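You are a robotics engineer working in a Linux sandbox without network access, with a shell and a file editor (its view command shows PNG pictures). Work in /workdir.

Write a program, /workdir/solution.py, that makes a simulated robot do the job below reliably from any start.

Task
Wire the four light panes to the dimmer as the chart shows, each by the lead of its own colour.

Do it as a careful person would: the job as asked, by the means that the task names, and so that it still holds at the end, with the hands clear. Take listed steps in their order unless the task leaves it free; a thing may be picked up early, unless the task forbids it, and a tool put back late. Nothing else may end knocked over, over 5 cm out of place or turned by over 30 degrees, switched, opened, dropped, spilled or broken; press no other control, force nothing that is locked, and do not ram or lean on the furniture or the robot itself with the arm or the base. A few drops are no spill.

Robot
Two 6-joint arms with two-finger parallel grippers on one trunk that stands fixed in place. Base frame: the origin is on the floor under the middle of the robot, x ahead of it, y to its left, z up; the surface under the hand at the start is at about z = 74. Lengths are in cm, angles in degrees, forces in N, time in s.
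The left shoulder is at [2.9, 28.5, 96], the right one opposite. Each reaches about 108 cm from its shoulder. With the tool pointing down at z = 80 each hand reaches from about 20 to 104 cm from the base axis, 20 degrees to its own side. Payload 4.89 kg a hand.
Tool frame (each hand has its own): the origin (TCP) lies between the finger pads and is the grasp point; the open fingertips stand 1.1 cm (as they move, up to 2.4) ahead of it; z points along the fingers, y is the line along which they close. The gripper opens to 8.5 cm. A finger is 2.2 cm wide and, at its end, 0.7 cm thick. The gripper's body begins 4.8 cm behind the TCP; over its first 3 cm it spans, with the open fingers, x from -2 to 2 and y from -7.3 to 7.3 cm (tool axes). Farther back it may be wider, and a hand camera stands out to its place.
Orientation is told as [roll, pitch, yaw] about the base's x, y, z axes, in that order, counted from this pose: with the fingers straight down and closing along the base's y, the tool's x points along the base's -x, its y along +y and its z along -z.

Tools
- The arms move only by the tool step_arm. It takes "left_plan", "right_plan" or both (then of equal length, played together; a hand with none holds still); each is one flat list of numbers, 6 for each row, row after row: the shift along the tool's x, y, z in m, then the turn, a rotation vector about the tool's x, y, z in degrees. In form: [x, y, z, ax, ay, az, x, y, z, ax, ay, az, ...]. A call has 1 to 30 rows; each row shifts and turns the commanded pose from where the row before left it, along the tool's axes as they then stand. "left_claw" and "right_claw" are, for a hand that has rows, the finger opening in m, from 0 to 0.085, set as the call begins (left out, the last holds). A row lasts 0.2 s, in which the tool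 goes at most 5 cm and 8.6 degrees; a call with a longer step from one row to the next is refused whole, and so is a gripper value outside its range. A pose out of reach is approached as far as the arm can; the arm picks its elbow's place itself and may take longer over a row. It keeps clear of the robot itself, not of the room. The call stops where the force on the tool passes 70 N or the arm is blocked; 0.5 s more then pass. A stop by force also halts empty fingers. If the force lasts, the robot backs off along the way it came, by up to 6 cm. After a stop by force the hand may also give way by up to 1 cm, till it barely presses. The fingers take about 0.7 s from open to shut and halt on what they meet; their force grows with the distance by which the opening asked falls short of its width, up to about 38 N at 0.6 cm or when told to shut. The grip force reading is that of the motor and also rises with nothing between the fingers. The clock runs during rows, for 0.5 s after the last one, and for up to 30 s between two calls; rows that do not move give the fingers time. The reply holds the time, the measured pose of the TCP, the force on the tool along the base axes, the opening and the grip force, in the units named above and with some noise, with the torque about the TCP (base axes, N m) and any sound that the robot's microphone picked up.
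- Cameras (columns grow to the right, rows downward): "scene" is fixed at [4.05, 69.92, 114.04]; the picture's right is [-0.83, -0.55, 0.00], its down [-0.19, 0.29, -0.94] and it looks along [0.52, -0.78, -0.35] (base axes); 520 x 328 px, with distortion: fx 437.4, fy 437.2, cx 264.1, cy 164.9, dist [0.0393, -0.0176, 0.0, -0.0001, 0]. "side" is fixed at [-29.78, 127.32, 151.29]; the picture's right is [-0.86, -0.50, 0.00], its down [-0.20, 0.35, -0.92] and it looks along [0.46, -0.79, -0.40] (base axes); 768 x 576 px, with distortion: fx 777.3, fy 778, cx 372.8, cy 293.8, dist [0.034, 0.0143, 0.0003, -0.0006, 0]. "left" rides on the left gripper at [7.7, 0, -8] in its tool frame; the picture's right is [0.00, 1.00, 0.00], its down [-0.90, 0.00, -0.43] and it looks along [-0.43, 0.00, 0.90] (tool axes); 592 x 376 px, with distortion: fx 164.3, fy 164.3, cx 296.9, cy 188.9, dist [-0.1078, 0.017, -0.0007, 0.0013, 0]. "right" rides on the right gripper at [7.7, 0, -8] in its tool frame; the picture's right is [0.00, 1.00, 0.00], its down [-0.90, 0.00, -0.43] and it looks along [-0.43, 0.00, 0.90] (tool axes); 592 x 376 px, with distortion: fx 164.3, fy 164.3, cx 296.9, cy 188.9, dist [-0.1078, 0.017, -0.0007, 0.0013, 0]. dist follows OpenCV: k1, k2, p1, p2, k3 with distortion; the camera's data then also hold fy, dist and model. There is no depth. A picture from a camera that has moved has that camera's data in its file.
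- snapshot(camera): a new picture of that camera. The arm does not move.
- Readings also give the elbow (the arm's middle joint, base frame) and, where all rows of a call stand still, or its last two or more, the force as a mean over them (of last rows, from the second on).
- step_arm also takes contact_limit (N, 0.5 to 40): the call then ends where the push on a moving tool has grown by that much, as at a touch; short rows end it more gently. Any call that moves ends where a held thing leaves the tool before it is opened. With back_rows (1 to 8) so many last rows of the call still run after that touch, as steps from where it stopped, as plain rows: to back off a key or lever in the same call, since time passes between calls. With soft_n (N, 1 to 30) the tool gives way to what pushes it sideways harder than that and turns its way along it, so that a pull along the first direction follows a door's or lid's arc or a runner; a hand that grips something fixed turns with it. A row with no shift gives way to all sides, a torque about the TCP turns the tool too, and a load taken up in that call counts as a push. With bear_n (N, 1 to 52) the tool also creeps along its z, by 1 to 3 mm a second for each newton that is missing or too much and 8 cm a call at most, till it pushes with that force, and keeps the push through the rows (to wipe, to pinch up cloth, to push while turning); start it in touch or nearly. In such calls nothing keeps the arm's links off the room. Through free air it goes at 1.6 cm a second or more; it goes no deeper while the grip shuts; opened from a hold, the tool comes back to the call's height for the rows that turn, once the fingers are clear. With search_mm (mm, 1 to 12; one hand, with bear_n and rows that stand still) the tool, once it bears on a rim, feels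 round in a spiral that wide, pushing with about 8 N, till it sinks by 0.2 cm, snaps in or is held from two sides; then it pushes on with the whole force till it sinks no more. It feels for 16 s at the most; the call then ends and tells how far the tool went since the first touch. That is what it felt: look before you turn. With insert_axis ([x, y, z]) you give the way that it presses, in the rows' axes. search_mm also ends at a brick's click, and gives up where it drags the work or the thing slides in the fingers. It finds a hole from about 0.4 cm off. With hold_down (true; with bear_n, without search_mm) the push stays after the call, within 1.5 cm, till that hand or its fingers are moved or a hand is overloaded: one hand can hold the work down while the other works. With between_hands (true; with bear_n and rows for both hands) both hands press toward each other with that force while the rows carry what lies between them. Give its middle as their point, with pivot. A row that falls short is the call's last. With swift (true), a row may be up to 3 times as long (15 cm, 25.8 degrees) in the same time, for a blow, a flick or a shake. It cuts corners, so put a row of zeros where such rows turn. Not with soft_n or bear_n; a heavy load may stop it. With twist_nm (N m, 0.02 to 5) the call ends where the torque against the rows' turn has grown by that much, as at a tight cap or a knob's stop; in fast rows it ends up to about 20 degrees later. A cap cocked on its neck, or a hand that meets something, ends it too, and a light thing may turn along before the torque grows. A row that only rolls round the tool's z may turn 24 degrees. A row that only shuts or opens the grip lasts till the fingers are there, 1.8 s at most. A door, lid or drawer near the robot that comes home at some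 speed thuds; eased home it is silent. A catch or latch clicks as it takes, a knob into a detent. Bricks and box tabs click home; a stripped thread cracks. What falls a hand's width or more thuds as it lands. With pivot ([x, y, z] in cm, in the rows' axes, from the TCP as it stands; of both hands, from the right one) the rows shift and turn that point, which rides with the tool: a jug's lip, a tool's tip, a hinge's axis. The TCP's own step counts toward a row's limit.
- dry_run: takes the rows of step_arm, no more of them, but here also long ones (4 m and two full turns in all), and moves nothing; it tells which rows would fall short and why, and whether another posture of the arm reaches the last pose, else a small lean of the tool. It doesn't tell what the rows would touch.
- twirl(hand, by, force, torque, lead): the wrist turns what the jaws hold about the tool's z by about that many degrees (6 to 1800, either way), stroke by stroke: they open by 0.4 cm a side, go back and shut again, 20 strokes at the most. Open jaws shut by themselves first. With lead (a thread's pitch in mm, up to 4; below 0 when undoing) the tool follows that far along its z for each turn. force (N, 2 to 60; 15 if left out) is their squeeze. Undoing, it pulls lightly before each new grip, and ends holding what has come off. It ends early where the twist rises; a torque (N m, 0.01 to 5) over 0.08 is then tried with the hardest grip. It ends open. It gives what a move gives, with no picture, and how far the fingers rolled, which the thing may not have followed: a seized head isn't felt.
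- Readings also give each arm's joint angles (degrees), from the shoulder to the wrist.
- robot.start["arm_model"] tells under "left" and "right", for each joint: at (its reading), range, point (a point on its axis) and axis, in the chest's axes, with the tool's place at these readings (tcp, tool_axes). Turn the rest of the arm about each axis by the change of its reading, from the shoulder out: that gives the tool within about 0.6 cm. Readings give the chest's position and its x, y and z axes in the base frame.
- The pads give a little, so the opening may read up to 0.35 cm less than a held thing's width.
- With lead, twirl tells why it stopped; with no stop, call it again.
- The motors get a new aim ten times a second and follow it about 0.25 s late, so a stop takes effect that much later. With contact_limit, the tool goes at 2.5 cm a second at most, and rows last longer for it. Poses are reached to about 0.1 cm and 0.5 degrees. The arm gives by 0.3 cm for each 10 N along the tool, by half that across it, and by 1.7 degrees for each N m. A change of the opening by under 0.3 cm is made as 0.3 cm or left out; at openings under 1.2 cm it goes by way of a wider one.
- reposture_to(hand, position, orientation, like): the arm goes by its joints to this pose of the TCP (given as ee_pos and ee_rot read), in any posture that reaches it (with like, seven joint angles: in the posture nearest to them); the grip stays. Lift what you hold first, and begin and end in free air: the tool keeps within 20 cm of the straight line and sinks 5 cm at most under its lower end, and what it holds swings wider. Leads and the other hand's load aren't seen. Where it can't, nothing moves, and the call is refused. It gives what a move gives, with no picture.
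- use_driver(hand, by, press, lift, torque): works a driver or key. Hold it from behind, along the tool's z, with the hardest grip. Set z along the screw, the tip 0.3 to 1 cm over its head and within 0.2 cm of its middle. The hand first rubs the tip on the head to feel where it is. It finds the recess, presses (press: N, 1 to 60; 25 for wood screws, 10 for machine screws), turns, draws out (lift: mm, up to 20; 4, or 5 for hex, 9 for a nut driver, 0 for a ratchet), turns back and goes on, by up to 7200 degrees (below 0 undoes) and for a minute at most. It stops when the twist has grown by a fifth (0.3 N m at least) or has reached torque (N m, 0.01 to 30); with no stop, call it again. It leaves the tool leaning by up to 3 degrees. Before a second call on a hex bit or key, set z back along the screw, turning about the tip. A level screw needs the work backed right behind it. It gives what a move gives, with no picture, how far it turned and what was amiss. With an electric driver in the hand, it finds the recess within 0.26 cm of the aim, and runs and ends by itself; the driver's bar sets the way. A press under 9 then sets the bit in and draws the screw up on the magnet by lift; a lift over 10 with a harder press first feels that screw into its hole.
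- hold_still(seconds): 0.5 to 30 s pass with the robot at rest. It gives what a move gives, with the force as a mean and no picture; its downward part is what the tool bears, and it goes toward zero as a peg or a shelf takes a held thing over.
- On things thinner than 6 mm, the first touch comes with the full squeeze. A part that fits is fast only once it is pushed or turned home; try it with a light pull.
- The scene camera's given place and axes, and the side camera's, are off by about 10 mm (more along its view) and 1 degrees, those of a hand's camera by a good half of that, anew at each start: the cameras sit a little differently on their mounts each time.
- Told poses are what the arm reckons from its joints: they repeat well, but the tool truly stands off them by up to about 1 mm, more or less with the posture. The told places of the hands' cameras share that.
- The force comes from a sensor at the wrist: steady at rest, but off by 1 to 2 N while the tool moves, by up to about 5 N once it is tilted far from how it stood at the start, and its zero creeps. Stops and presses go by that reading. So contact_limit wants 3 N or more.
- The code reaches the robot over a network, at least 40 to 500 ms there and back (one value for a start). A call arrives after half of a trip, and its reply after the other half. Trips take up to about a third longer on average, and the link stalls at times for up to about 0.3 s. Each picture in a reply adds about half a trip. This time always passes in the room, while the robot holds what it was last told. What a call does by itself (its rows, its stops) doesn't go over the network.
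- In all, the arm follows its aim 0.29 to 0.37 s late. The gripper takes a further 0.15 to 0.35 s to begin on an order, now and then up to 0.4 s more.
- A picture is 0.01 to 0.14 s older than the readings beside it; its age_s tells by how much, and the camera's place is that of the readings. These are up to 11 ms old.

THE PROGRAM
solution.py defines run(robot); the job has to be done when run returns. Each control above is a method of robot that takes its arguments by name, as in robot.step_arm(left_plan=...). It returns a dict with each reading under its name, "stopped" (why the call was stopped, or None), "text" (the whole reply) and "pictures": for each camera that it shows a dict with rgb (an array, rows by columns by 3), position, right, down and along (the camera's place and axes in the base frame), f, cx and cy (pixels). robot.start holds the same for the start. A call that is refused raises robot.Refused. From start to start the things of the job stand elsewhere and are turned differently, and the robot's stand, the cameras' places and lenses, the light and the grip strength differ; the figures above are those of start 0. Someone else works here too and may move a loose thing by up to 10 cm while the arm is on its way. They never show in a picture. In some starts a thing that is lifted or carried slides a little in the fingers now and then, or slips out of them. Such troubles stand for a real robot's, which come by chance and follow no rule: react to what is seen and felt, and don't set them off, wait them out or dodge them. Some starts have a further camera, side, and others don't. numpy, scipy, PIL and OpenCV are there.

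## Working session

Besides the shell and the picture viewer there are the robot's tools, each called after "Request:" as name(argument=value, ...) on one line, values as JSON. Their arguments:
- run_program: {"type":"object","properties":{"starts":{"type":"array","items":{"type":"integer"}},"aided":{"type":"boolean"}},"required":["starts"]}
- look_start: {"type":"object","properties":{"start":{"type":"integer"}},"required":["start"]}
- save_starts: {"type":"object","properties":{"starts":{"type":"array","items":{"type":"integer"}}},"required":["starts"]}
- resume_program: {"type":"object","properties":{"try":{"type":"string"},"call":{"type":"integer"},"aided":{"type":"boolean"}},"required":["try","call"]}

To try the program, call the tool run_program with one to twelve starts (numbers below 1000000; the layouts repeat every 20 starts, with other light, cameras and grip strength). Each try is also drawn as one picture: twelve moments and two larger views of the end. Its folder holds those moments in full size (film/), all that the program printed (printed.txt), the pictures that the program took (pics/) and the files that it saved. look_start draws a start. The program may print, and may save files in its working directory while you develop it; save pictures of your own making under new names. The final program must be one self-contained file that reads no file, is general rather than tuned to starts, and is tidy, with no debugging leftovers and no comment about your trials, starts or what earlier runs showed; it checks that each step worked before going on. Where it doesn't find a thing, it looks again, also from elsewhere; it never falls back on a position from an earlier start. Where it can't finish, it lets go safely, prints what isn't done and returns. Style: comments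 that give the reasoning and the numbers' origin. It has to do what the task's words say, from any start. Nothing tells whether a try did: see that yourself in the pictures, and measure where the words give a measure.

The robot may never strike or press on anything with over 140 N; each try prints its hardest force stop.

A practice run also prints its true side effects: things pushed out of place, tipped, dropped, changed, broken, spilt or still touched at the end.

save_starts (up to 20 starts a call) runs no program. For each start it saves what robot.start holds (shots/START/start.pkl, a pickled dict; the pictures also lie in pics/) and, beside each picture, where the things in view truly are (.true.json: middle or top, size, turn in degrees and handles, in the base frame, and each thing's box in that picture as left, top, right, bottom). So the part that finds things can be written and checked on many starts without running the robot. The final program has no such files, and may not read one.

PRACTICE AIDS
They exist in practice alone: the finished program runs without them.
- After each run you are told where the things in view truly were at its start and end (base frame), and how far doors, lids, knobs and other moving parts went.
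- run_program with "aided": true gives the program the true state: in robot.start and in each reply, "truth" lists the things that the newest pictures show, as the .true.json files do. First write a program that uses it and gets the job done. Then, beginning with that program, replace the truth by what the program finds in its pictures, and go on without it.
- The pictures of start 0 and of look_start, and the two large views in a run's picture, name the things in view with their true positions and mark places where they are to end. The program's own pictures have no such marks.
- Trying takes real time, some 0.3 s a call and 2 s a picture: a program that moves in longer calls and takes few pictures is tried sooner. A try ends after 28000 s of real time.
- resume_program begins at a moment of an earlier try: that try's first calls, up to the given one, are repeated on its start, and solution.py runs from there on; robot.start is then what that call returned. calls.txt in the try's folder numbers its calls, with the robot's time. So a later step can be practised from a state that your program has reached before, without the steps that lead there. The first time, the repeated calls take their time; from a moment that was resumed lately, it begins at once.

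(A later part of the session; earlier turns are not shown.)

```bash
cd /workdir && cat src/a_head.py src/b_view.py src/c_rings.py
```

```text
"""Wire four light panes to a dimmer with two arms.

The hand cameras find the socket rings and are calibrated on them; the chart
gives the order of the colours. Each plug is then picked off the table and
pushed into its socket by one hand while the other hand holds the box down.
Lengths are in cm, angles in degrees and forces in N, all in the base frame
unless said otherwise.
"""
import collections
import contextlib
import functools
import itertools

import cv2
import numpy as np
from scipy.optimize import least_squares
from scipy.spatial.transform import Rotation

HANDS = ("left", "right")
UP = np.array([0.0, 0.0, 1.0])

# The things of the job, measured on their pictures and by touch.
TABLE_Z = 74.0
SOCKET_HEIGHT = 4.27            # every socket's middle above the table
BOX_HEIGHT, BOX_DEPTH = 6.6, 9.0    # the dimmer, and the foot of a screen
FRAME_HEIGHT, FRAME_FROM, FRAME_THICKNESS = 19.8, 5.6, 1.4      # a screen's frame: its top; its front behind the foot's
DIMMER_WIDTH, SCREEN_WIDTH = 19.6, 21.6
DIMMER_PITCH, SCREEN_PITCH = 4.6, 10.2      # from one socket to the next
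PLUG_RADIUS, BODY_LENGTH, PIN_LENGTH, RELIEF_LENGTH = 0.55, 2.6, 1.4, 1.0

# Hue (degrees in the chroma plane, the table counting as white) and usual chroma of the four colours.
COLOURS = {"red": (28.0, 0.30), "amber": (60.0, 0.28), "green": (167.0, 0.20), "blue": (-105.0, 0.30)}


def unit(degrees):
    """The level unit vector with this heading."""
    return np.array([np.cos(np.radians(degrees)), np.sin(np.radians(degrees)), 0.0])


def wrap(degrees):
    return (degrees + 180.0) % 360.0 - 180.0


def attitude(roll, pitch, yaw):
    """The tool's axes (columns) for an orientation as the robot tells it."""
    return Rotation.from_euler("xyz", [roll, pitch, yaw], degrees=True).as_matrix() @ np.diag([-1.0, 1.0, -1.0])


# ---------------------------------------------------------------- pictures

class Camera:
    """What is learnt about a hand camera: the error of its told mount (shift and turn in its own
    axes), and the colour in which it sees the bare table."""

    def __init__(self):
        self.mount = np.zeros(6)
        self.white = None


class View:
    """One picture of a hand camera."""

    FREE_ROWS = 200     # the gripper fills the picture from about here down

    def __init__(self, picture, camera):
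        self.picture, self.camera = picture, camera
        self.axes = np.array([picture["right"], picture["down"], picture["along"]], float)
        self.told_place = np.array(picture["position"], float)
        self.rgb = np.asarray(picture["rgb"], np.float32)
        self._features = {}
        if camera.white is None:
            camera.white = self.table_colour()

    @property
    def place(self):
        return self.told_place + self.camera.mount[:3] @ self.axes

    def project(self, points):
        """Pixels (column, row) of points; those behind or far beside the lens get -1000."""
        mount = self.camera.mount
        turn = Rotation.from_rotvec(mount[3:], degrees=True).as_matrix()
        q = ((points - self.told_place) @ self.axes.T - mount[:3]) @ turn
        depth = np.maximum(q[..., 2], 0.5)
        x, y = q[..., 0] / depth, q[..., 1] / depth
        k1, k2, p1, p2, k3 = self.picture["dist"]
        r2 = x * x + y * y
        gain = 1 + r2 * (k1 + r2 * (k2 + r2 * k3))
        column = self.picture["f"] * (x * gain + 2 * p1 * x * y + p2 * (r2 + 2 * x * x)) + self.picture["cx"]
        row = self.picture["fy"] * (y * gain + p1 * (r2 + 2 * y * y) + 2 * p2 * x * y) + self.picture["cy"]
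        return np.where(((q[..., 2] > 0.5) & (r2 < 7))[..., None], np.stack([column, row], -1), -1000.0)

    def shows(self, pixels, rows=FREE_ROWS):
        return ((pixels[..., 0] > 1) & (pixels[..., 0] < self.rgb.shape[1] - 2)
                & (pixels[..., 1] > 1) & (pixels[..., 1] < rows))

    @staticmethod
    def sample(image, pixels):
        """The image's values at a two-dimensional array of pixels."""
        return cv2.remap(image, pixels.astype(np.float32), None, cv2.INTER_LINEAR)

    def table_colour(self):
        """Dividing by this cancels the camera's brightness and cast. A camera's first picture is mostly
        bare table, so the median of the lighter half leaves out leads, boxes and shadows."""
        x, y = np.meshgrid(np.arange(26.0, 56.0, 0.7), np.arange(-36.0, 36.0, 0.7))
        pixels = self.project(np.stack([x, y, np.full_like(x, TABLE_Z)], -1))
        seen = self.sample(self.rgb, pixels)[self.shows(pixels)]
        light = seen.sum(1)
        return np.median(seen[light >= np.median(light)], axis=0)

    def chroma(self):
        """Each pixel's chroma as a complex number whose angle is the hue; shade leaves it unchanged."""
        if "chroma" not in self._features:
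            r, g, b = np.moveaxis(self.rgb / self.camera.white, -1, 0)
            total = r + g + b + 0.1     # the 0.1 keeps the grain of black areas from counting as colour
            self._features["chroma"] = ((r - g) + 1.155j * ((r + g) / 2 - b)) / total
        return self._features["chroma"]

    def feature(self, kind):
        """How much each pixel is of this kind ("white" or a colour): about 0 for no, 1 for yes."""
        if kind not in self._features:
            if kind == "white":
                image = (self.rgb / self.camera.white).min(-1)
            else:
                hue, usual = COLOURS[kind]
                chroma = self.chroma() * np.exp(-1j * np.radians(hue))
                # Red and amber are only 32 degrees apart, so their share falls to nothing 22 degrees off.
                strict = 2.5 if kind in ("red", "amber") else 1.0
                image = np.clip((chroma.real - strict * np.maximum(np.abs(chroma.imag) - 0.015, 0)) / usual, 0, 1.2)
            self._features[kind] = image.astype(np.float32)
        return self._features[kind]


# ---------------------------------------------------------------- the dimmer and the screens

CLEAR_BOX = 0.3     # a box in plain view scores 0.4 to 0.85 in the search, anything else under 0.3


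class Box:
    """The dimmer or a screen. `middle` lies on its front between the sockets, `yaw` is the way
    in which plugs go in, and `kinds` are its rings from the robot's left to its right."""

    def __init__(self, kinds, middle, yaw):
        self.kinds, self.middle, self.yaw = kinds, np.array(middle, float), yaw
        self.is_dimmer = len(kinds) == 4
        self.width = DIMMER_WIDTH if self.is_dimmer else SCREEN_WIDTH
        pitch = DIMMER_PITCH if self.is_dimmer else SCREEN_PITCH
        self.offsets = pitch * ((len(kinds) - 1) / 2 - np.arange(len(kinds)))
        self.plugged = {}       # socket index -> colour of the plug in it

    def at(self, behind, left, up=0.0):
        """A point told from the middle of the front."""
        return self.middle + behind * unit(self.yaw) + left * unit(self.yaw + 90) + up * UP

    def socket(self, index):
        return self.at(0.0, self.offsets[index])


def ring_radii(kind):
    """A ring's inner and outer radius."""
    return (0.55, 0.85) if kind == "white" else (0.55, 1.05)


def ring_image(view, kind):
    """An image in which rings of this kind stand out from the front that they are printed on."""
    if kind == "white":
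        return view.feature(kind)
    # The wood is of nearly the hue of red and amber, so a soft measure of likeness is used here.
    hue, usual = COLOURS[kind]
    chroma = view.chroma() * np.exp(-1j * np.radians(hue))
    return ((chroma.real - np.abs(chroma.imag)) / usual).astype(np.float32)


def socket_map(view, kind, plug, xs, ys):
    """For each place (x, y) at the sockets' height: how clearly a socket that faces the robot shows
    there, by its ring or, if `plug` names a colour, by the plug in it."""
    x, y = np.meshgrid(xs, ys, indexing="ij")
    centres = np.stack([x, y, np.full_like(x, TABLE_Z + SOCKET_HEIGHT)], -1)
    # Over a ring's width the projection is as good as linear.
    middle = view.project(centres)
    across = view.project(centres + [0.0, 1.0, 0.0]) - middle
    upward = view.project(centres + UP) - middle
    if plug:
        body = [view.sample(view.feature(plug), view.project(centres - [out, 0.0, 0.0]) + aside * across)
                for out, aside in itertools.product((0.6, 1.3, 2.0), (-0.3, 0.3))]
        clear = 0.4 * np.sort(body, axis=0)[1]      # 0.4 is a usual ring's contrast
    else:
        image = ring_image(view, kind)
        inner, outer = ring_radii(kind)
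        contrasts = []
        for angle in np.radians(np.arange(0, 360, 30)):
            spoke = np.cos(angle) * across + np.sin(angle) * upward
            on, inside, outside = (view.sample(image, middle + radius * spoke)
                                   for radius in ((inner + outer) / 2, 0.3 * inner, outer + 0.4))
            contrasts.append(on - np.maximum(inside, outside))
        clear = np.sort(contrasts, axis=0)[2:6].mean(0)     # a cord may hide a spoke or two
    whole = view.shows(middle + 1.3 * upward, View.FREE_ROWS + 10) & view.shows(middle - 1.3 * upward)
    return np.where(whole, np.maximum(clear, 0), 0).astype(np.float32)


def match_ring(view, kind, centre, yaw, reach, plugged=False):
    """The pixel of the ring within `reach` of `centre`, empty or with a plug in it, or None."""
    step = 0.04
    inner, outer = ring_radii(kind)
    half = int((outer + 0.35) / step)
    down, aside = step * np.mgrid[-half:half + 1, -half:half + 1]
    shape = (np.hypot(down, aside) > inner) & (np.hypot(down, aside) < outer)
    sight = centre - view.place
    if plugged:
        # The plug's body hides a band of the front. It is dark beside a white ring, and of a piece with a coloured one.
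        slant = np.array([-sight[2], sight @ unit(yaw + 90)]) / (sight @ unit(yaw))
        out = np.clip((down * slant[0] + aside * slant[1]) / (slant @ slant), 0, BODY_LENGTH)
        shape[np.hypot(down - out * slant[0], aside - out * slant[1]) < PLUG_RADIUS] = kind != "white"
    pixel = np.linalg.norm(sight) / view.picture["f"]
    template = cv2.GaussianBlur(shape.astype(np.float32), (0, 0), 0.7 * pixel / step)
    n = half + int(reach / step)
    down, aside = step * np.mgrid[-n:n + 1, -n:n + 1]
    pixels = view.project(centre + aside[..., None] * unit(yaw + 90) - down[..., None] * UP)
    fit = cv2.matchTemplate(view.sample(ring_image(view, kind), pixels), template, cv2.TM_CCOEFF_NORMED)
    i, j = np.unravel_index(np.argmax(fit), fit.shape)
    whole = view.shows(pixels[i:i + 2 * half + 1:half, j:j + 2 * half + 1:half], View.FREE_ROWS + 15).all()
    if fit[i, j] < 0.7 or not whole or not (0 < i < len(fit) - 1 and 0 < j < len(fit) - 1):
        return None
    di, dj = ((a - c) / (2 * (a - 2 * b + c)) for a, b, c in (fit[i - 1:i + 2, j], fit[i, j - 1:j + 2]))
    return view.project(centre + step * ((j + dj + half - n) * unit(yaw + 90) - (i + di + half - n) * UP))


def search_box(view, kinds, known=None, maps=None):
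    """The best fitting pose of a box with these rings, as (score, Box). A `known` box is looked for, with its
    plugs, only 13 cm round its last place: nobody moves a thing by more than 10. `maps` keeps the work done."""
    dx, dy = 0.25, 0.12     # the view is less sharp in depth
    xs, ys = np.arange(38.0, 78.0, dx), np.arange(-52.0, 52.0, dy)
    maps = {} if maps is None else maps
    box = Box(kinds, [0, 0, TABLE_Z + SOCKET_HEIGHT], 0.0)
    keys = [(kind, known and known.plugged.get(index)) for index, kind in enumerate(kinds)]
    for key in set(keys) - set(maps):
        # The root evens out strong and faint rings; widening the peaks allows for the camera's error.
        maps[key] = cv2.GaussianBlur(cv2.dilate(np.sqrt(socket_map(view, *key, xs, ys)), np.ones((3, 5))), (0, 0), 1.0)
    allowed = np.hypot(xs[:, None] - known.middle[0], ys[None, :] - known.middle[1]) < 13 if known else 1.0
    best = (0.0, None)
    for yaw, scale in itertools.product(np.arange(-44, 45, 2.0) + (known.yaw if known else 0.0), (0.94, 1.0, 1.06)):
        shifted = []
        for key, offset in zip(keys, box.offsets):
            x, y, _ = scale * offset * unit(yaw + 90)
            shift = np.float32([[1, 0, -y / dy], [0, 1, -x / dx]])
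            shifted.append(cv2.warpAffine(maps[key], shift, (len(ys), len(xs)), flags=cv2.INTER_NEAREST))
        score = (0.7 * np.min(shifted, axis=0) + 0.3 * np.mean(shifted, axis=0)) * allowed
        i, j = np.unravel_index(np.argmax(score), score.shape)
        if score[i, j] > best[0]:
            best = (float(score[i, j]), Box(kinds, [xs[i], ys[j], box.middle[2]], float(yaw)))
    return best


def find_boxes(views):
    """The dimmer and the two screens, whichever colours share a screen; None if one is not seen clearly."""
    maps = [{} for _ in views]

    def best_of(orders):
        return max((search_box(view, kinds, maps=done) for kinds in orders for view, done in zip(views, maps)),
                   key=lambda found: found[0])

    screens = {pair: best_of([pair, pair[::-1]]) for pair in itertools.combinations(COLOURS, 2)}
    choices = [[screens[a], screens[b]] for a, b in itertools.combinations(screens, 2) if not set(a) & set(b)]
    found = [best_of([("white",) * 4])] + max(choices, key=lambda two: two[0][0] + two[1][0])
    return [box for _, box in found] if min(score for score, _ in found) > CLEAR_BOX else None


def sight_rings(views, boxes, reach):
    """All the rings that these views show near their expected places: (view, box, index, pixel)."""
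    sightings = []
    for view, box in itertools.product(views, boxes):
        for index, kind in enumerate(box.kinds):
            to_camera = view.place - box.socket(index)
            distance = np.linalg.norm(to_camera)
            # Rings that are far off or seen at a glancing angle are only a few pixels across.
            if distance < 45 and -to_camera @ unit(box.yaw) > 0.4 * distance:
                pixel = match_ring(view, kind, box.socket(index), box.yaw, reach, index in box.plugged)
                if pixel is not None:
                    sightings.append((view, box, index, pixel))
    return sightings


def adjust(sightings, boxes, mounts=(), yaw_doubt=20.0):
    """Fit the boxes' poses, and these camera mounts, to the sightings. Gives the misses in pixels."""
    def place(values):
        for k, box in enumerate(boxes):
            box.middle, box.yaw = values[4 * k:4 * k + 3].copy(), values[4 * k + 3]
        for k, mount in enumerate(mounts):
            mount[:] = values[4 * len(boxes) + 6 * k:][:6]

    def misses():
        return np.array([view.project(box.socket(index)) - pixel for view, box, index, pixel in sightings])

    def residuals(values):
        place(values)
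        miss = misses() / scatter
        miss /= (1 + (miss ** 2).sum(1, keepdims=True) / 9) ** 0.25     # outliers count for less
        return np.concatenate([miss.ravel(), (values - expected) / doubt])

    # An empty ring is matched to about 0.3 pixels, one with a plug in it five times less well.
    scatter = np.array([[1.5 if index in box.plugged else 0.3] for _, box, index, _ in sightings])
    start = np.concatenate([[*box.middle, box.yaw] for box in boxes] + list(mounts))
    expected = np.concatenate([[*box.middle[:2], TABLE_Z + SOCKET_HEIGHT, box.yaw] for box in boxes]
                              + [np.zeros(6)] * len(mounts))
    doubt = np.array([5.0, 5.0, 0.07, yaw_doubt] * len(boxes) + [0.6] * 6 * len(mounts))
    place(least_squares(residuals, start, x_scale=doubt).x)
    return np.linalg.norm(misses(), axis=1)
```

```bash
cd /workdir && cat src/e_arm.py src/f_rig.py src/g_plan.py
```

```text
# ---------------------------------------------------------------- the arms and the room they need

FINGERTIP = 2.41        # how far the nearly shut fingers reach past the TCP, found by touching the table
OPENING = 2.2           # 0.55 cm of play on each side of a plug, and little room for a cord to get between
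TRAVEL_Z = TABLE_Z + 11.0           # the fingertips pass 2 cm over the boxes' feet, and 4 over seated plugs
OVER_SCREENS_Z = TABLE_Z + 25.0     # and here 3 cm over the screens' frames


class Pose:
    """A place of the TCP with its orientation as [roll, pitch, yaw]. The yaw may pass 180, which
    says which way round the wrist is wound."""

    def __init__(self, place, angles):
        self.place, self.angles = np.array(place, float), np.array(angles, float)
        self.axes = attitude(*self.angles)

    def shifted(self, shift):
        return Pose(self.place + shift, self.angles)

    def at_height(self, z):
        return Pose([*self.place[:2], z], self.angles)

    def is_near(self, other, distance):
        return np.linalg.norm(other.place - self.place) < distance and np.abs(other.angles - self.angles).max() < 6

    def row_to(self, other):
        """The row of step_arm that leads to the other pose."""
        turn = Rotation.from_matrix(self.axes.T @ other.axes).as_rotvec(degrees=True)
        return (self.axes.T @ (other.place - self.place) / 100).tolist() + turn.tolist()

    def towards(self, other, step=4.0):
        """Even steps to the other pose, within a row's limits of 5 cm and 8.6 degrees."""
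        shift, turn = other.place - self.place, other.angles - self.angles
        count = max(1, int(np.ceil(max(np.linalg.norm(shift) / step, np.abs(turn).sum() / 8.0))))
        return [Pose(self.place + shift * k / count, self.angles + turn * k / count) for k in range(1, count + 1)]


@functools.lru_cache(maxsize=None)
def hand_balls(opening):
    """Balls (x, y, z, radius; tool axes) that fill the hand, after its outline in the fixed cameras' pictures."""
    balls = []
    for x, side in itertools.product((-1, 1), (-1, 1)):
        for back in (0.45, 1.3, 2.2, 3.2):      # the pads
            balls.append((0.7 * x, side * (opening / 2 + 0.3 + 0.15 * back), FINGERTIP - back, 0.45))
        for back, span, follows in ((4.5, 3.2, 1), (5.4, 4.3, 1), (6.6, 5.1, 0.7), (7.6, 5.9, 0.5),
                                    (8.6, 6.6, 0.2), (10.2, 5.8, 0)):       # outer links, at an opening of 2
            balls.append((0.55 * x, side * (span - 0.9 + follows * (opening - 2) / 2), FINGERTIP - back, 0.9))
        for back, follows in ((4.7, 1.0), (6.0, 0.7), (7.3, 0.4), (8.8, 0.1)):      # the broad inner links
            balls.append((1.3 * x, side * (1.4 + follows * opening / 2), FINGERTIP - back, 0.75))
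    balls += [(*(1.9 * unit(angle)[:2]), -9.4, 2.1) for angle in range(0, 360, 45)]      # the round body
    balls += [(0.0, 0.0, z, 4.0) for z in (-12.0, -14.5, -17.0, -19.5)]
    balls += [(x, y, -9.5, 2.3) for x in (6.0, 8.4) for y in (-1.0, 1.0)]       # the camera
    balls += [(-4.3, y, z, 2.3) for y in (-1.2, 1.2) for z in (-9.3, -12.0)]      # the block opposite it
    return np.array(balls)


class Arm:
    """One arm's shape: a turning base, two long links in an upright plane, and an offset wrist."""

    def __init__(self, hand, start):
        model = start["arm_model"][hand]
        in_base = np.array(start["chest position"]) + np.array(model["point"] + [model["tcp"]]) @ start["chest axes"]
        self.base, shoulder, _, elbow, wrist_1, wrist_2, _, tcp = in_base
        self.side = 1.0 if hand == "left" else -1.0
        across, tool_z = np.array(model["axis"][1]), np.array(model["tool_axes"][2])

        def in_plane(link):
            return np.linalg.norm(link - (link @ across) * across)

        self.upper, self.fore = in_plane(elbow - shoulder), in_plane(wrist_1 - elbow)
        self.offset = abs((wrist_2 - self.base) @ across)
        self.tool = (tcp - wrist_2) @ tool_z
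        self.wrist = np.linalg.norm(tcp - self.tool * tool_z - wrist_2)
        # Out to its own side and up, where the other arm can work under it.
        self.parked = Pose([36, 38 * self.side, TABLE_Z + 44], [0, 0, 0])
        self.parked_balls = self.balls(self.parked, OPENING)

    def balls(self, pose, opening):
        """Balls that fill the hand, the wrist and the forearm at this pose; None if it is out of reach."""
        centre = pose.place - self.tool * pose.axes[:, 2]
        dx, dy, _ = centre - self.base
        if np.hypot(dx, dy) < self.offset + 6:
            return None
        heading = np.degrees(np.arctan2(dy, dx) + self.side * np.arcsin(self.offset / np.hypot(dx, dy)))
        ahead, across = unit(heading), unit(heading + 90)
        link = np.cross(pose.axes[:, 2], across)
        link /= np.linalg.norm(link)
        wrist_2 = centre - self.wrist * link
        wrist_1 = wrist_2 + self.side * self.offset * across
        out, up = (wrist_1 - self.base) @ ahead, wrist_1[2] - self.base[2]
        span = np.hypot(out, up)
        # The last joint stops at 175 degrees. The yaw tells which of its turns is meant.
        roll = np.degrees(np.arctan2(np.cross(link, pose.axes[:, 0]) @ pose.axes[:, 2], -link @ pose.axes[:, 0]))
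        roll += 360 * np.round((pose.angles[2] - heading - roll) / 360)
        if not 16 < span < self.upper + self.fore - 1.0 or abs(roll) > 171:
            return None
        rise = np.arctan2(up, out) + np.arccos((self.upper ** 2 + span ** 2 - self.fore ** 2) / (2 * self.upper * span))
        elbow = self.base + self.upper * (np.cos(rise) * ahead + np.sin(rise) * UP)
        hand = hand_balls(round(opening, 1)).copy()
        hand[:, :3] = pose.place + hand[:, :3] @ pose.axes.T
        housings = [centre, wrist_2, (wrist_1 + wrist_2) / 2, *np.linspace(wrist_1, elbow, 6)]
        return np.vstack([hand, np.column_stack([housings, np.full(len(housings), 5.5)])])


def room_to_blocks(balls, origin, yaw, blocks):
    """The least distance from these balls to blocks. A block is two corners, each told as: behind
    the origin, to its left, above the table."""
    local = (balls[:, :3] - [*origin[:2], TABLE_Z]) @ np.array([unit(yaw), unit(yaw + 90), UP]).T
    return min((np.linalg.norm(np.maximum(np.maximum(low - local, local - high), 0), axis=1) - balls[:, 3]).min()
               for low, high in blocks)


def room_to_boxes(balls, boxes):
    """The least distance from these balls to the boxes and their plugs, the chart behind them and the wall on the right."""
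    room = np.inf
    for box in boxes:
        blocks = [((0, -box.width / 2, -9), (BOX_DEPTH, box.width / 2, BOX_HEIGHT))]
        if box.is_dimmer:
            beyond = [((13, -32, -9), (60, 32, 10)), ((18, -32, -9), (60, 32, 36)), ((-90, -99, -9), (60, -62, 99))]
            room = min(room, room_to_blocks(balls, box.middle, 0.0, beyond))
        else:
            blocks += [((FRAME_FROM, -box.width / 2, -9), (FRAME_FROM + FRAME_THICKNESS, box.width / 2, FRAME_HEIGHT))]
        blocks += [((-BODY_LENGTH - RELIEF_LENGTH, box.offsets[index] - PLUG_RADIUS, SOCKET_HEIGHT - PLUG_RADIUS),
                    (0, box.offsets[index] + PLUG_RADIUS, SOCKET_HEIGHT + PLUG_RADIUS)) for index in box.plugged]
        room = min(room, room_to_blocks(balls, box.middle, box.yaw, blocks))
    return room


def room_between(balls, others):
    distances = np.linalg.norm(balls[:, None, :3] - others[None, :, :3], axis=-1)
    return (distances - balls[:, None, 3] - others[None, :, 3]).min()


# ---------------------------------------------------------------- moving

class Trouble(Exception):
    """A step did not work."""


class Rig:
    """The robot, with what is known of the room that it has to keep clear of."""

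    def __init__(self, robot):
        self.robot, self.reading = robot, robot.start
        self.arms = {hand: Arm(hand, robot.start) for hand in HANDS}
        self.cameras = {hand: Camera() for hand in HANDS}
        self.boxes = []

    def pose(self, hand):
        roll, pitch, yaw = self.reading[hand + "_ee_rot"]
        joints = self.reading[hand + "_joint angles"]
        # The first and last joints make the yaw; the two arms are mirror images.
        yaw += 360 * round((self.arms[hand].side * (joints[-1] - joints[0]) - yaw) / 360)
        return Pose(self.reading[hand + "_ee_pos"], [roll, pitch, yaw])

    def gap(self, hand):
        return self.reading[hand + "_finger_gap"]

    def force(self, hand):
        return np.array(self.reading[hand + "_contact_force"])

    def heard(self, sound):
        return any(line.startswith("heard") and sound in line for line in self.reading["text"].splitlines())

    def look(self, hand):
        return View(self.robot.snapshot(camera=hand)["pictures"][hand], self.cameras[hand])

    def move(self, routes, opening=None, step=4.0, rest=0, **options):
        """Take each hand named straight through its list of poses, then rest for some rows.
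        Gives why the robot stopped early, or None."""
        paths = {}
        for hand, route in routes.items():
            paths[hand] = [self.pose(hand)]
            for pose in route:
                paths[hand] += paths[hand][-1].towards(pose, step)
        count = max(map(len, paths.values())) - 1 + rest
        for first in range(0, count, 30):
            orders = dict(options)
            parts = {hand: (path + path[-1:] * count)[first:min(first + 30, count) + 1] for hand, path in paths.items()}
            for hand, part in parts.items():
                orders[hand + "_plan"] = [value for a, b in zip(part, part[1:]) for value in a.row_to(b)]
                if opening is not None:
                    orders[hand + "_claw"] = opening / 100
            try:
                self.reading = self.robot.step_arm(**orders)
            except self.robot.Refused as refusal:
                raise Trouble(f"a move was refused: {refusal}") from refusal
            if self.reading["stopped"]:
                return self.reading["stopped"]
            # A load bends the arm by up to 2 cm; more than that means that it could not follow.
            if not all(self.pose(hand).is_near(part[-1], 3.0) for hand, part in parts.items()):
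                return "the arm fell short"
        return None

    def grip(self, hand, opening):
        # One row at rest lasts until the fingers are there.
        self.move({hand: []}, opening, rest=1)

    def settle(self, hand, pose):
        """A long move may miss by two millimetres, a short one by half a millimetre."""
        if np.linalg.norm(self.pose(hand).place - pose.place) > 0.1:
            self.move({hand: [pose]}, rest=1, contact_limit=8)

    def room(self, hand, pose, opening, other=None):
        """The room left round an arm at this pose, with the other arm's balls as given or as it stands."""
        balls = self.arms[hand].balls(pose, opening)
        if balls is None:
            return -np.inf
        if other is None:
            mate = other_hand(hand)
            other = self.arms[mate].balls(self.pose(mate), self.gap(mate))
        return min(room_to_boxes(balls, self.boxes), np.inf if other is None else room_between(balls, other) - 0.3)

    def route(self, hand, goal, opening):
        """A way to the goal that stays above the leads and clear of the boxes and the other arm, or None.
        The first that is about as roomy as its ends is taken, failing that the roomiest."""
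        start = self.pose(hand)
        opening = max(opening, self.gap(hand))
        if self.room(hand, goal, opening) < 0:
            return None
        best = (0.1, None)
        # A way straight up or down needs no height.
        lowest = TABLE_Z if start.at_height(goal.place[2]).is_near(goal, 1.0) else TRAVEL_Z
        for height, back in ((lowest, 0), (TRAVEL_Z, 7), (TRAVEL_Z + 6, 7), (OVER_SCREENS_Z, 0), (OVER_SCREENS_Z, 9),
                             (OVER_SCREENS_Z, -6), (TRAVEL_Z, 16), (OVER_SCREENS_Z + 10, 12)):
            first, last = (pose.at_height(max(pose.place[2], height)) for pose in (start, goal))
            route = [first, first.shifted([-back, 0, 0]), last.shifted([-back, 0, 0]), last, goal]
            route = [b for a, b in zip([start] + route, route) if np.linalg.norm(b.place - a.place) > 0.01 or b is goal]
            steps = [start] + [pose for a, b in zip([start] + route, route) for pose in a.towards(b, 2.0)]
            # The arm may stand a hair beyond the limits that plans keep to; that must not hold it there.
            rooms = list(itertools.dropwhile(np.isinf, (self.room(hand, pose, opening) for pose in steps)))
            if min(rooms) >= min(1.2, rooms[0], rooms[-1]) - 0.3:
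                return route
            best = max(best, (min(rooms), route), key=lambda choice: choice[0])
        return best[1]

    def travel(self, hand, goal, opening=None, **options):
        """Go to the goal by a free way and come to rest there."""
        route = self.route(hand, goal, opening or 0.0)
        if route is None:
            raise Trouble(f"the {hand} hand has no free way")
        stopped = self.move({hand: route}, opening, rest=1, **options)
        if stopped or not self.pose(hand).is_near(goal, 1.0):
            raise Trouble(f"the {hand} hand did not arrive: {stopped}")


def other_hand(hand):
    return HANDS[1 - HANDS.index(hand)]


# ---------------------------------------------------------------- choosing grasps and holds

GRASP_Z = TABLE_Z + FINGERTIP + 0.06    # the fingertips just clear the table
GRASP_BACK = 0.25       # the TCP behind the body's middle: the pads then end 0.45 cm short of its front
FRAME_OPENING = 4.5     # 1.5 cm of play on each side of a screen's frame, which leans where it stands on a cord
CORD_GAPS = (0.1, 0.75)     # what the fingers read when shut on a cord of 0.3 cm, or on two
PLUG_DROP = GRASP_Z - TABLE_Z - PLUG_RADIUS     # a held plug's axis below the TCP
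PIN_REACH = GRASP_BACK + BODY_LENGTH / 2 + PIN_LENGTH       # its pin's tip ahead of the TCP
ROLLS = (0.0, -12.0, 10.0, 17.0)    # of the plugging hand, towards the box's middle; more, and a finger's link meets the box
HOLD_FORCE = 45.0       # a box slides at about 7 N and a plug latches at 16; this makes the box stand about 30
HOLD_PULL = 8.0         # the holding hand also draws the box towards the plug, by half of what that takes
ARM_GIVE = 0.04         # cm for each newton, sideways at the fingertips


class Grasp:
    """A way to take a plug. With a `socket`, (box, index), it holds the plug squarely, fit for going in
    there; without one it only serves to move the plug. `gaps` bound what the shut fingers should read."""

    def __init__(self, plug, hand, pose, opening=OPENING, gaps=(0.95, 1.2), socket=None):
        self.plug, self.hand, self.pose, self.opening, self.gaps, self.socket = plug, hand, pose, opening, gaps, socket
        self.tips = pose.place + FINGERTIP * pose.axes[:, 2]
        self.by_cord = gaps == CORD_GAPS
        self.blind = self.by_cord       # whether the plug is too covered to be aimed at from near
        self.droop, self.lag = 0.0, 0.0     # how far its pin is taken to point down, and to stand back, between the pads

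    def is_like(self, other):
        """Whether the other took hold of the same plug's body, or of the same piece of cord."""
        return (self.plug.colour, self.by_cord) == (other.plug.colour, other.by_cord) \
            and np.linalg.norm(self.tips - other.tips) < 2.0


def way_down(arm, pose, opening):
    """Balls that fill the arm's way straight down to this pose on the table; None if it is out of reach."""
    way = [arm.balls(pose.at_height(z), opening) for z in (TRAVEL_Z + 1, TABLE_Z + 8, TABLE_Z + 5, pose.place[2])]
    return None if any(balls is None for balls in way) else np.vstack(way)


def room_for_grasp(arms, hand, boxes, pose, opening):
    """The least room while the hand comes down to this pose, with the other one parked."""
    balls = way_down(arms[hand], pose, opening)
    if balls is None:
        return -np.inf
    return min(room_to_boxes(balls, boxes), room_between(balls, arms[other_hand(hand)].parked_balls) - 1.0)


def square_grasp(arms, boxes, plug, socket):
    """The grasp from straight above with the pin pointing away from the camera, or None."""
    hand = plugging_hand(*socket)
    place = plug.middle - GRASP_BACK * unit(plug.heading)
    # The wrist cannot reach a gap of 18 degrees, but the shutting pads turn a plug by half of that.
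    for skew, turns in itertools.product((0, 5, -5, 10, -10), (0, 360, -360)):
        pose = Pose([*place[:2], GRASP_Z], [0, 0, wrap(plug.heading) + skew + turns])
        if room_for_grasp(arms, hand, boxes, pose, OPENING) > 0.3:
            return Grasp(plug, hand, pose, socket=socket)
    return None


def both_hands_grasps(plug, tips, pitch, yaw, opening, gaps):
    """All the ways for either hand to bring its fingertips to this place and attitude."""
    for hand, flip, turns in itertools.product(HANDS, (0, 180), (0, 360, -360)):
        pose = Pose(tips, [0, pitch, wrap(yaw + flip) + turns])
        yield Grasp(plug, hand, pose.shifted(-FINGERTIP * pose.axes[:, 2]), opening, gaps)


def body_grasps(cords, plug):
    """Ways to take a plug by its body just to move it: askew, leaning, or over the cords beside it.
    Each as (cost, grasp)."""
    for back, skew, lift, pitch in itertools.product((0.0, 1.0, -1.1), (0, 25, -25, 45, -45), (0.0, 0.3), (0, 20, -20)):
        if not (pitch and lift) and not (back and abs(skew) > 30):
            opening = OPENING + 3.6 * np.sin(np.radians(skew)) ** 2
            tips = plug.middle - back * unit(plug.heading)
            tips[2] = GRASP_Z - FINGERTIP + lift + 1.1 * abs(np.sin(np.radians(pitch)))     # a leaning pad's corner is lower
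            low, high = cords.under(tips, plug.heading + skew, 1.3, opening / 2 + 0.8)
            # Lifted by a cord's thickness the fingertips pass over the cords on the table, and still reach below the axis.
            cost = high + low * (0.2 if lift else 1.0) + lift + abs(skew) / 100 + abs(pitch) / 40 + 0.15 * abs(back)
            for grasp in both_hands_grasps(plug, tips, pitch, plug.heading + skew, opening, (0.9, 1.25 + abs(skew) / 25)):
                yield cost, grasp


def cord_grasps(cords, plug):
    """Ways to take a plug by a free stretch of its cord, which draws it out from under others. Each as (cost, grasp)."""
    for middle, heading, length, scatter in cords.stretches(plug):
        # Once it is drawn along, the plug lies in line with that stretch. A single straight cord scatters by 0.25 cm.
        trailing = Plug(plug.colour, middle + length * unit(heading) + PLUG_RADIUS * UP, heading, plug.score)
        others = sum(cords.under(middle, heading, 1.5, 2.1, but=plug.colour))
        cost = 0.5 + length / 20 + 6 * max(0.0, scatter - 0.25) + others
        for grasp in both_hands_grasps(trailing, middle + 0.06 * UP, 0, heading, OPENING, CORD_GAPS):
            yield cost, grasp


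def cheapest_grasp(arms, boxes, choices, tried):
    """Of these (cost, grasp) the best for which there is room, or None."""
    def surcharge(grasp):
        # Far over on the other side an arm may be stopped by the other's shoulder.
        crossing = max(0.0, -arms[grasp.hand].side * grasp.pose.place[1]) / 20
        repeats = sum(1.5 + 0.5 * (other.hand == grasp.hand) for other in tried if grasp.is_like(other))
        return crossing + repeats + abs(grasp.pose.angles[2]) / 1000

    choices = [(cost + surcharge(grasp), grasp) for cost, grasp in choices]
    best = (np.inf, None)
    for cost, grasp in sorted(choices, key=lambda choice: choice[0]):
        if cost < best[0]:
            room = room_for_grasp(arms, grasp.hand, boxes, grasp.pose, grasp.opening)
            if room > 0.2:
                best = min(best, (cost + max(0.0, 1.0 - room), grasp), key=lambda choice: choice[0])
    return best[1]


def plugging_hand(box, index):
    """The hand on the socket's side of the box, so that the arms do not cross when the other holds it."""
    return "left" if box.offsets[index] > 0 else "right"


def pin_tip(droop, lag):
    """The tip of a held plug's pin, in the tool's axes. A plug that droops has lain on the front edge of its body."""
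    return np.array([lag - PIN_REACH, 0.0, PLUG_DROP + PIN_LENGTH * np.sin(np.radians(droop))])


def leaning(yaw, roll, pitch, turn=0.0):
    """The orientation, as the robot tells it, of a hand that is rolled about this heading, then pitched, then turned."""
    lean = Rotation.from_euler("ZXY", [yaw, roll, pitch], degrees=True)
    return (lean * Rotation.from_euler("z", turn, degrees=True)).as_euler("xyz", degrees=True)


def plugging_pose(box, index, depth, roll=0.0, droop=0.0, lag=0.0):
    """The TCP's pose with the held plug's pin this deep in the socket. The plug is round, so the hand may roll."""
    tip = Pose(box.at(depth, box.offsets[index]), leaning(box.yaw, roll, -droop))
    return tip.shifted(-tip.axes @ pin_tip(droop, lag))


def way_in(arm, box, index, roll):
    """Balls that fill the arm's way into this socket and back up; None if it is out of reach."""
    way = [arm.balls(plugging_pose(box, index, depth, roll).shifted(rise * UP), OPENING)
           for depth, rise in ((PIN_LENGTH, 0), (PIN_LENGTH, 2.5), (PIN_LENGTH, 4.8), (-2.0, 2.5))]
    return None if any(balls is None for balls in way) else np.vstack(way)


def viewing_pose(target, angles, distance, sight=24.0, aside=0.0):
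    """The pose from which the hand's camera sees the target at this distance, `sight` degrees off the
    tool's z. The camera sits at [7.7, 0, -8] in the tool's axes; the fingers hide all from 32 degrees on."""
    pose, sight = Pose(target, angles), np.radians(sight)
    return pose.shifted(pose.axes @ (distance * np.array([np.sin(sight), 0, -np.cos(sight)]) - [7.7, -aside, -8]))


def helping_poses(box, place):
    """Where a hand can keep a box from being dragged by the cord that runs under it at this place. It takes a screen by
    the frame's middle, where the upright bar is. The dimmer is too deep for that: the fingertips go before its top edge."""
    if box.is_dimmer:
        left = np.clip((place - box.middle) @ unit(box.yaw + 90), 2 - box.width / 2, box.width / 2 - 2)
        tcp, turns = box.at(-2.0, left, BOX_HEIGHT - SOCKET_HEIGHT - 1.3 + FINGERTIP), (0, 90, -90, 45, -45)
    else:
        tcp, turns = box.at(FRAME_FROM + FRAME_THICKNESS / 2, 0.0, FRAME_HEIGHT - SOCKET_HEIGHT), (-90, 90)
    return sorted((Pose(tcp, [0, 0, box.yaw + turn]) for turn in turns), key=lambda pose: abs(pose.angles[2]))


def best_hold(arms, boxes, box, index, hand):
    """How the other hand is to hold the box down while `hand` plugs this socket: its pose, with the
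    shut fingertips on the box's top, and the roll of the plugging hand. None if there is no room."""
    arm, holder = arms[hand], arms[other_hand(hand)]
    ways = {roll: way_in(arm, box, index, roll) for roll in arm.side * np.array(ROLLS)}
    swept = {roll: way for roll, way in ways.items() if way is not None and room_to_boxes(way, boxes) > 0.1}
    corners = np.array(list(itertools.product((0, BOX_DEPTH), (-box.width / 2, box.width / 2))))
    choices = []
    for behind, lever in itertools.product((2.5, 4.5, 6.5) if box.is_dimmer else (2.5,), np.arange(4.0, 15.1, 1.2)):
        spot = np.array([behind, box.offsets[index] - arm.side * lever])
        # The box turns about the fingertips when the push's moment passes that of the friction at its
        # corners: 0.55 of their load, which is their share of the hold and of about 12 N of weight.
        load = 3 + HOLD_FORCE * np.prod(1 - np.abs(corners - spot) / [BOX_DEPTH, box.width], axis=1)
        stands = 0.55 * load @ np.linalg.norm(corners - spot, axis=1) / lever
        if abs(spot[1]) < box.width / 2 - 1.6:
            for lean, tip_back, turn, roll in itertools.product((0, 12, 24), range(-36, 37, 12), range(-90, 91, 30), swept):
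                awkward = np.hypot(lean, tip_back) / 5 + abs(turn) / 30 + abs(roll) / 5
                choices.append((awkward - min(stands, 30), *spot, lean, tip_back, turn, roll))
    best = (0.2, None)
    for _, behind, left, lean, tip_back, turn, roll in sorted(choices):
        pose = Pose(box.at(behind, left, BOX_HEIGHT - SOCKET_HEIGHT), leaning(box.yaw, arm.side * lean, -tip_back, turn))
        pose = pose.shifted(-FINGERTIP * pose.axes[:, 2])
        balls = holder.balls(pose, 0.0)
        # The pads themselves are meant to touch, so the room to the boxes is judged a little higher up.
        room = -np.inf if balls is None else room_to_boxes(balls + [0, 0, 1.8, 0], boxes)
        if room > best[0]:
            room = min(room, room_between(balls, swept[roll]) - 0.3)
        if room > best[0]:
            best = (room, (pose, roll))
            if room > 1.1:
                break
    return best[1]
```

```bash
cd /workdir && ls runs | tail -20; cat dev/ctx.sh; R=$(ls -d runs/042*200*); ls $R; grep -n "follow_box" $R/log.txt | grep -n "blue\|amber\|red\|green" | awk -F'Box' '{print $1, $2}' | tail -60
```

```text
038_start60
039_start134
040_start134
041_start68
042_start200
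042_start201
042_start202
042_start203
042_start204
042_start205
042_start206
042_start207
042_start208
042_start209
042_start210
042_start214
043_start200
044_start203
045_start210
046_start206
#!/bin/bash
# ctx.sh run call [before] [after]
f=runs/$1/log.txt; n=$(grep -n "^  #$2 " $f | head -1 | cut -d: -f1); b=${3:-6}; a=${4:-2}
sed -n "$((n-b>1?n-b:1)),$((n+a))p" $f | sed -e 's/stopped in row/row/; s/the force on the tool changed by as much as was asked.\{0,8\}/limit/; s/contact_limit/cl/; s/0.022000000000000002/.022/' | cut -c1-210; echo
calls.txt
film
film.png
log.txt
looks.pkl
pics
printed.txt
solution.py
38:567:< follow_box True  (green [60.93,23.62,78.27] 0.2 [0])
40:594:< follow_box True  (red [59.68,-24.23,78.26] 4.6 [0])
41:595:< follow_box True  (green [60.96,23.63,78.27] 0.2 [0])
42:623:< follow_box True  (green [60.98,23.65,78.27] 0.2 [0])
44:658:< follow_box True  (red [59.75,-24.28,78.27] 4.8 [0])
45:659:< follow_box True  (green [60.94,23.67,78.27] 0.1 [0, 1])
48:725:< follow_box True  (red [59.68,-24.24,78.26] 4.6 [0])
49:726:< follow_box True  (green [60.90,23.67,78.27] 0.0 [0, 1])
50:755:< follow_box True  (red [58.17,-24.34,78.27] 14.7 [0])
52:782:< follow_box True  (red [59.86,-24.30,78.27] 3.9 [0])
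53:783:< follow_box True  (green [60.91,23.65,78.27] 0.0 [0, 1])
54:813:< follow_box True  (red [58.14,-24.63,78.27] 3.9 [0])
56:851:< follow_box True  (red [59.74,-24.34,78.26] 4.6 [0, 1])
57:852:< follow_box True  (green [60.92,23.64,78.27] 0.1 [0, 1])
59:877:< follow_box True  (red [59.79,-24.35,78.26] 4.7 [0, 1])
60:878:< follow_box True  (green [60.91,23.66,78.27] 0.0 [0, 1])
62:903:< follow_box True  (red [59.79,-24.35,78.26] 4.7 [0, 1])
63:904:< follow_box True  (green [60.94,23.67,78.27] 0.0 [0, 1])
65:929:< follow_box True  (red [59.80,-24.36,78.26] 4.7 [0, 1])
66:930:< follow_box True  (green [60.95,23.65,78.27] 0.0 [0, 1])
68:955:< follow_box True  (red [59.77,-24.33,78.26] 4.5 [0, 1])
69:956:< follow_box True  (green [60.94,23.64,78.27] 0.1 [0, 1])
71:982:< follow_box True  (red [59.77,-24.33,78.27] 4.6 [0, 1])
72:983:< follow_box True  (green [60.95,23.65,78.27] -0.0 [0, 1])
75:1068:< follow_box True  (red [59.78,-24.34,78.26] 4.6 [0, 1])
76:1069:< follow_box True  (green [60.96,23.67,78.27] -0.0 [0, 1])
78:1098:< follow_box True  (red [59.76,-24.34,78.26] 4.6 [0, 1])
79:1099:< follow_box True  (green [60.88,23.64,78.27] -0.0 [0, 1])
81:1130:< follow_box True  (red [59.74,-24.32,78.27] 4.7 [0, 1])
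82:1131:< follow_box True  (green [60.94,23.65,78.27] 0.1 [0, 1])
84:1160:< follow_box True  (red [59.76,-24.31,78.26] 4.5 [0, 1])
85:1161:< follow_box True  (green [60.97,23.68,78.27] 0.1 [0, 1])
87:1192:< follow_box True  (red [59.78,-24.34,78.26] 4.6 [0, 1])
88:1193:< follow_box True  (green [60.89,23.64,78.27] 0.1 [0, 1])
90:1222:< follow_box True  (red [59.67,-24.37,78.26] 5.0 [0, 1])
91:1223:< follow_box True  (green [60.92,23.63,78.27] -0.1 [0, 1])
93:1249:< follow_box True  (red [59.73,-24.38,78.27] 5.2 [0, 1])
94:1250:< follow_box True  (green [60.90,23.64,78.27] -0.0 [0, 1])
97:1338:< follow_box True  (red [59.70,-24.37,78.26] 5.2 [0, 1])
98:1339:< follow_box True  (green [60.95,23.67,78.27] -0.1 [0, 1])
100:1367:< follow_box True  (red [59.67,-24.36,78.26] 5.2 [0, 1])
101:1368:< follow_box True  (green [60.89,23.63,78.27] -0.1 [0, 1])
103:1394:< follow_box True  (red [59.69,-24.36,78.26] 5.1 [0, 1])
104:1395:< follow_box True  (green [60.92,23.65,78.27] -0.2 [0, 1])
106:1423:< follow_box True  (red [59.72,-24.37,78.26] 5.2 [0, 1])
107:1424:< follow_box True  (green [60.92,23.65,78.27] -0.1 [0, 1])
109:1451:< follow_box True  (red [59.70,-24.36,78.26] 5.1 [0, 1])
110:1452:< follow_box True  (green [60.92,23.67,78.27] 0.0 [0, 1])
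112:1479:< follow_box True  (red [59.71,-24.39,78.27] 5.1 [0, 1])
113:1480:< follow_box True  (green [60.92,23.64,78.27] -0.0 [0, 1])
116:1577:< follow_box True  (red [59.72,-24.39,78.27] 5.2 [0, 1])
117:1578:< follow_box True  (green [60.93,23.65,78.27] -0.1 [0, 1])
119:1594:< follow_box True  (red [59.71,-24.38,78.26] 5.2 [0, 1])
120:1595:< follow_box True  (green [60.92,23.65,78.27] -0.0 [0, 1])
122:1611:< follow_box True  (red [59.71,-24.37,78.26] 4.9 [0, 1])
123:1612:< follow_box True  (green [60.95,23.68,78.27] 0.1 [0, 1])
125:1638:< follow_box True  (red [59.71,-24.38,78.26] 5.0 [0, 1])
126:1639:< follow_box True  (green [61.00,23.70,78.27] 0.1 [0, 1])
129:1704:< follow_box True  (red [59.74,-24.38,78.26] 5.0 [0, 1])
130:1705:< follow_box True  (green [60.92,23.67,78.27] 0.1 [0, 1])
```

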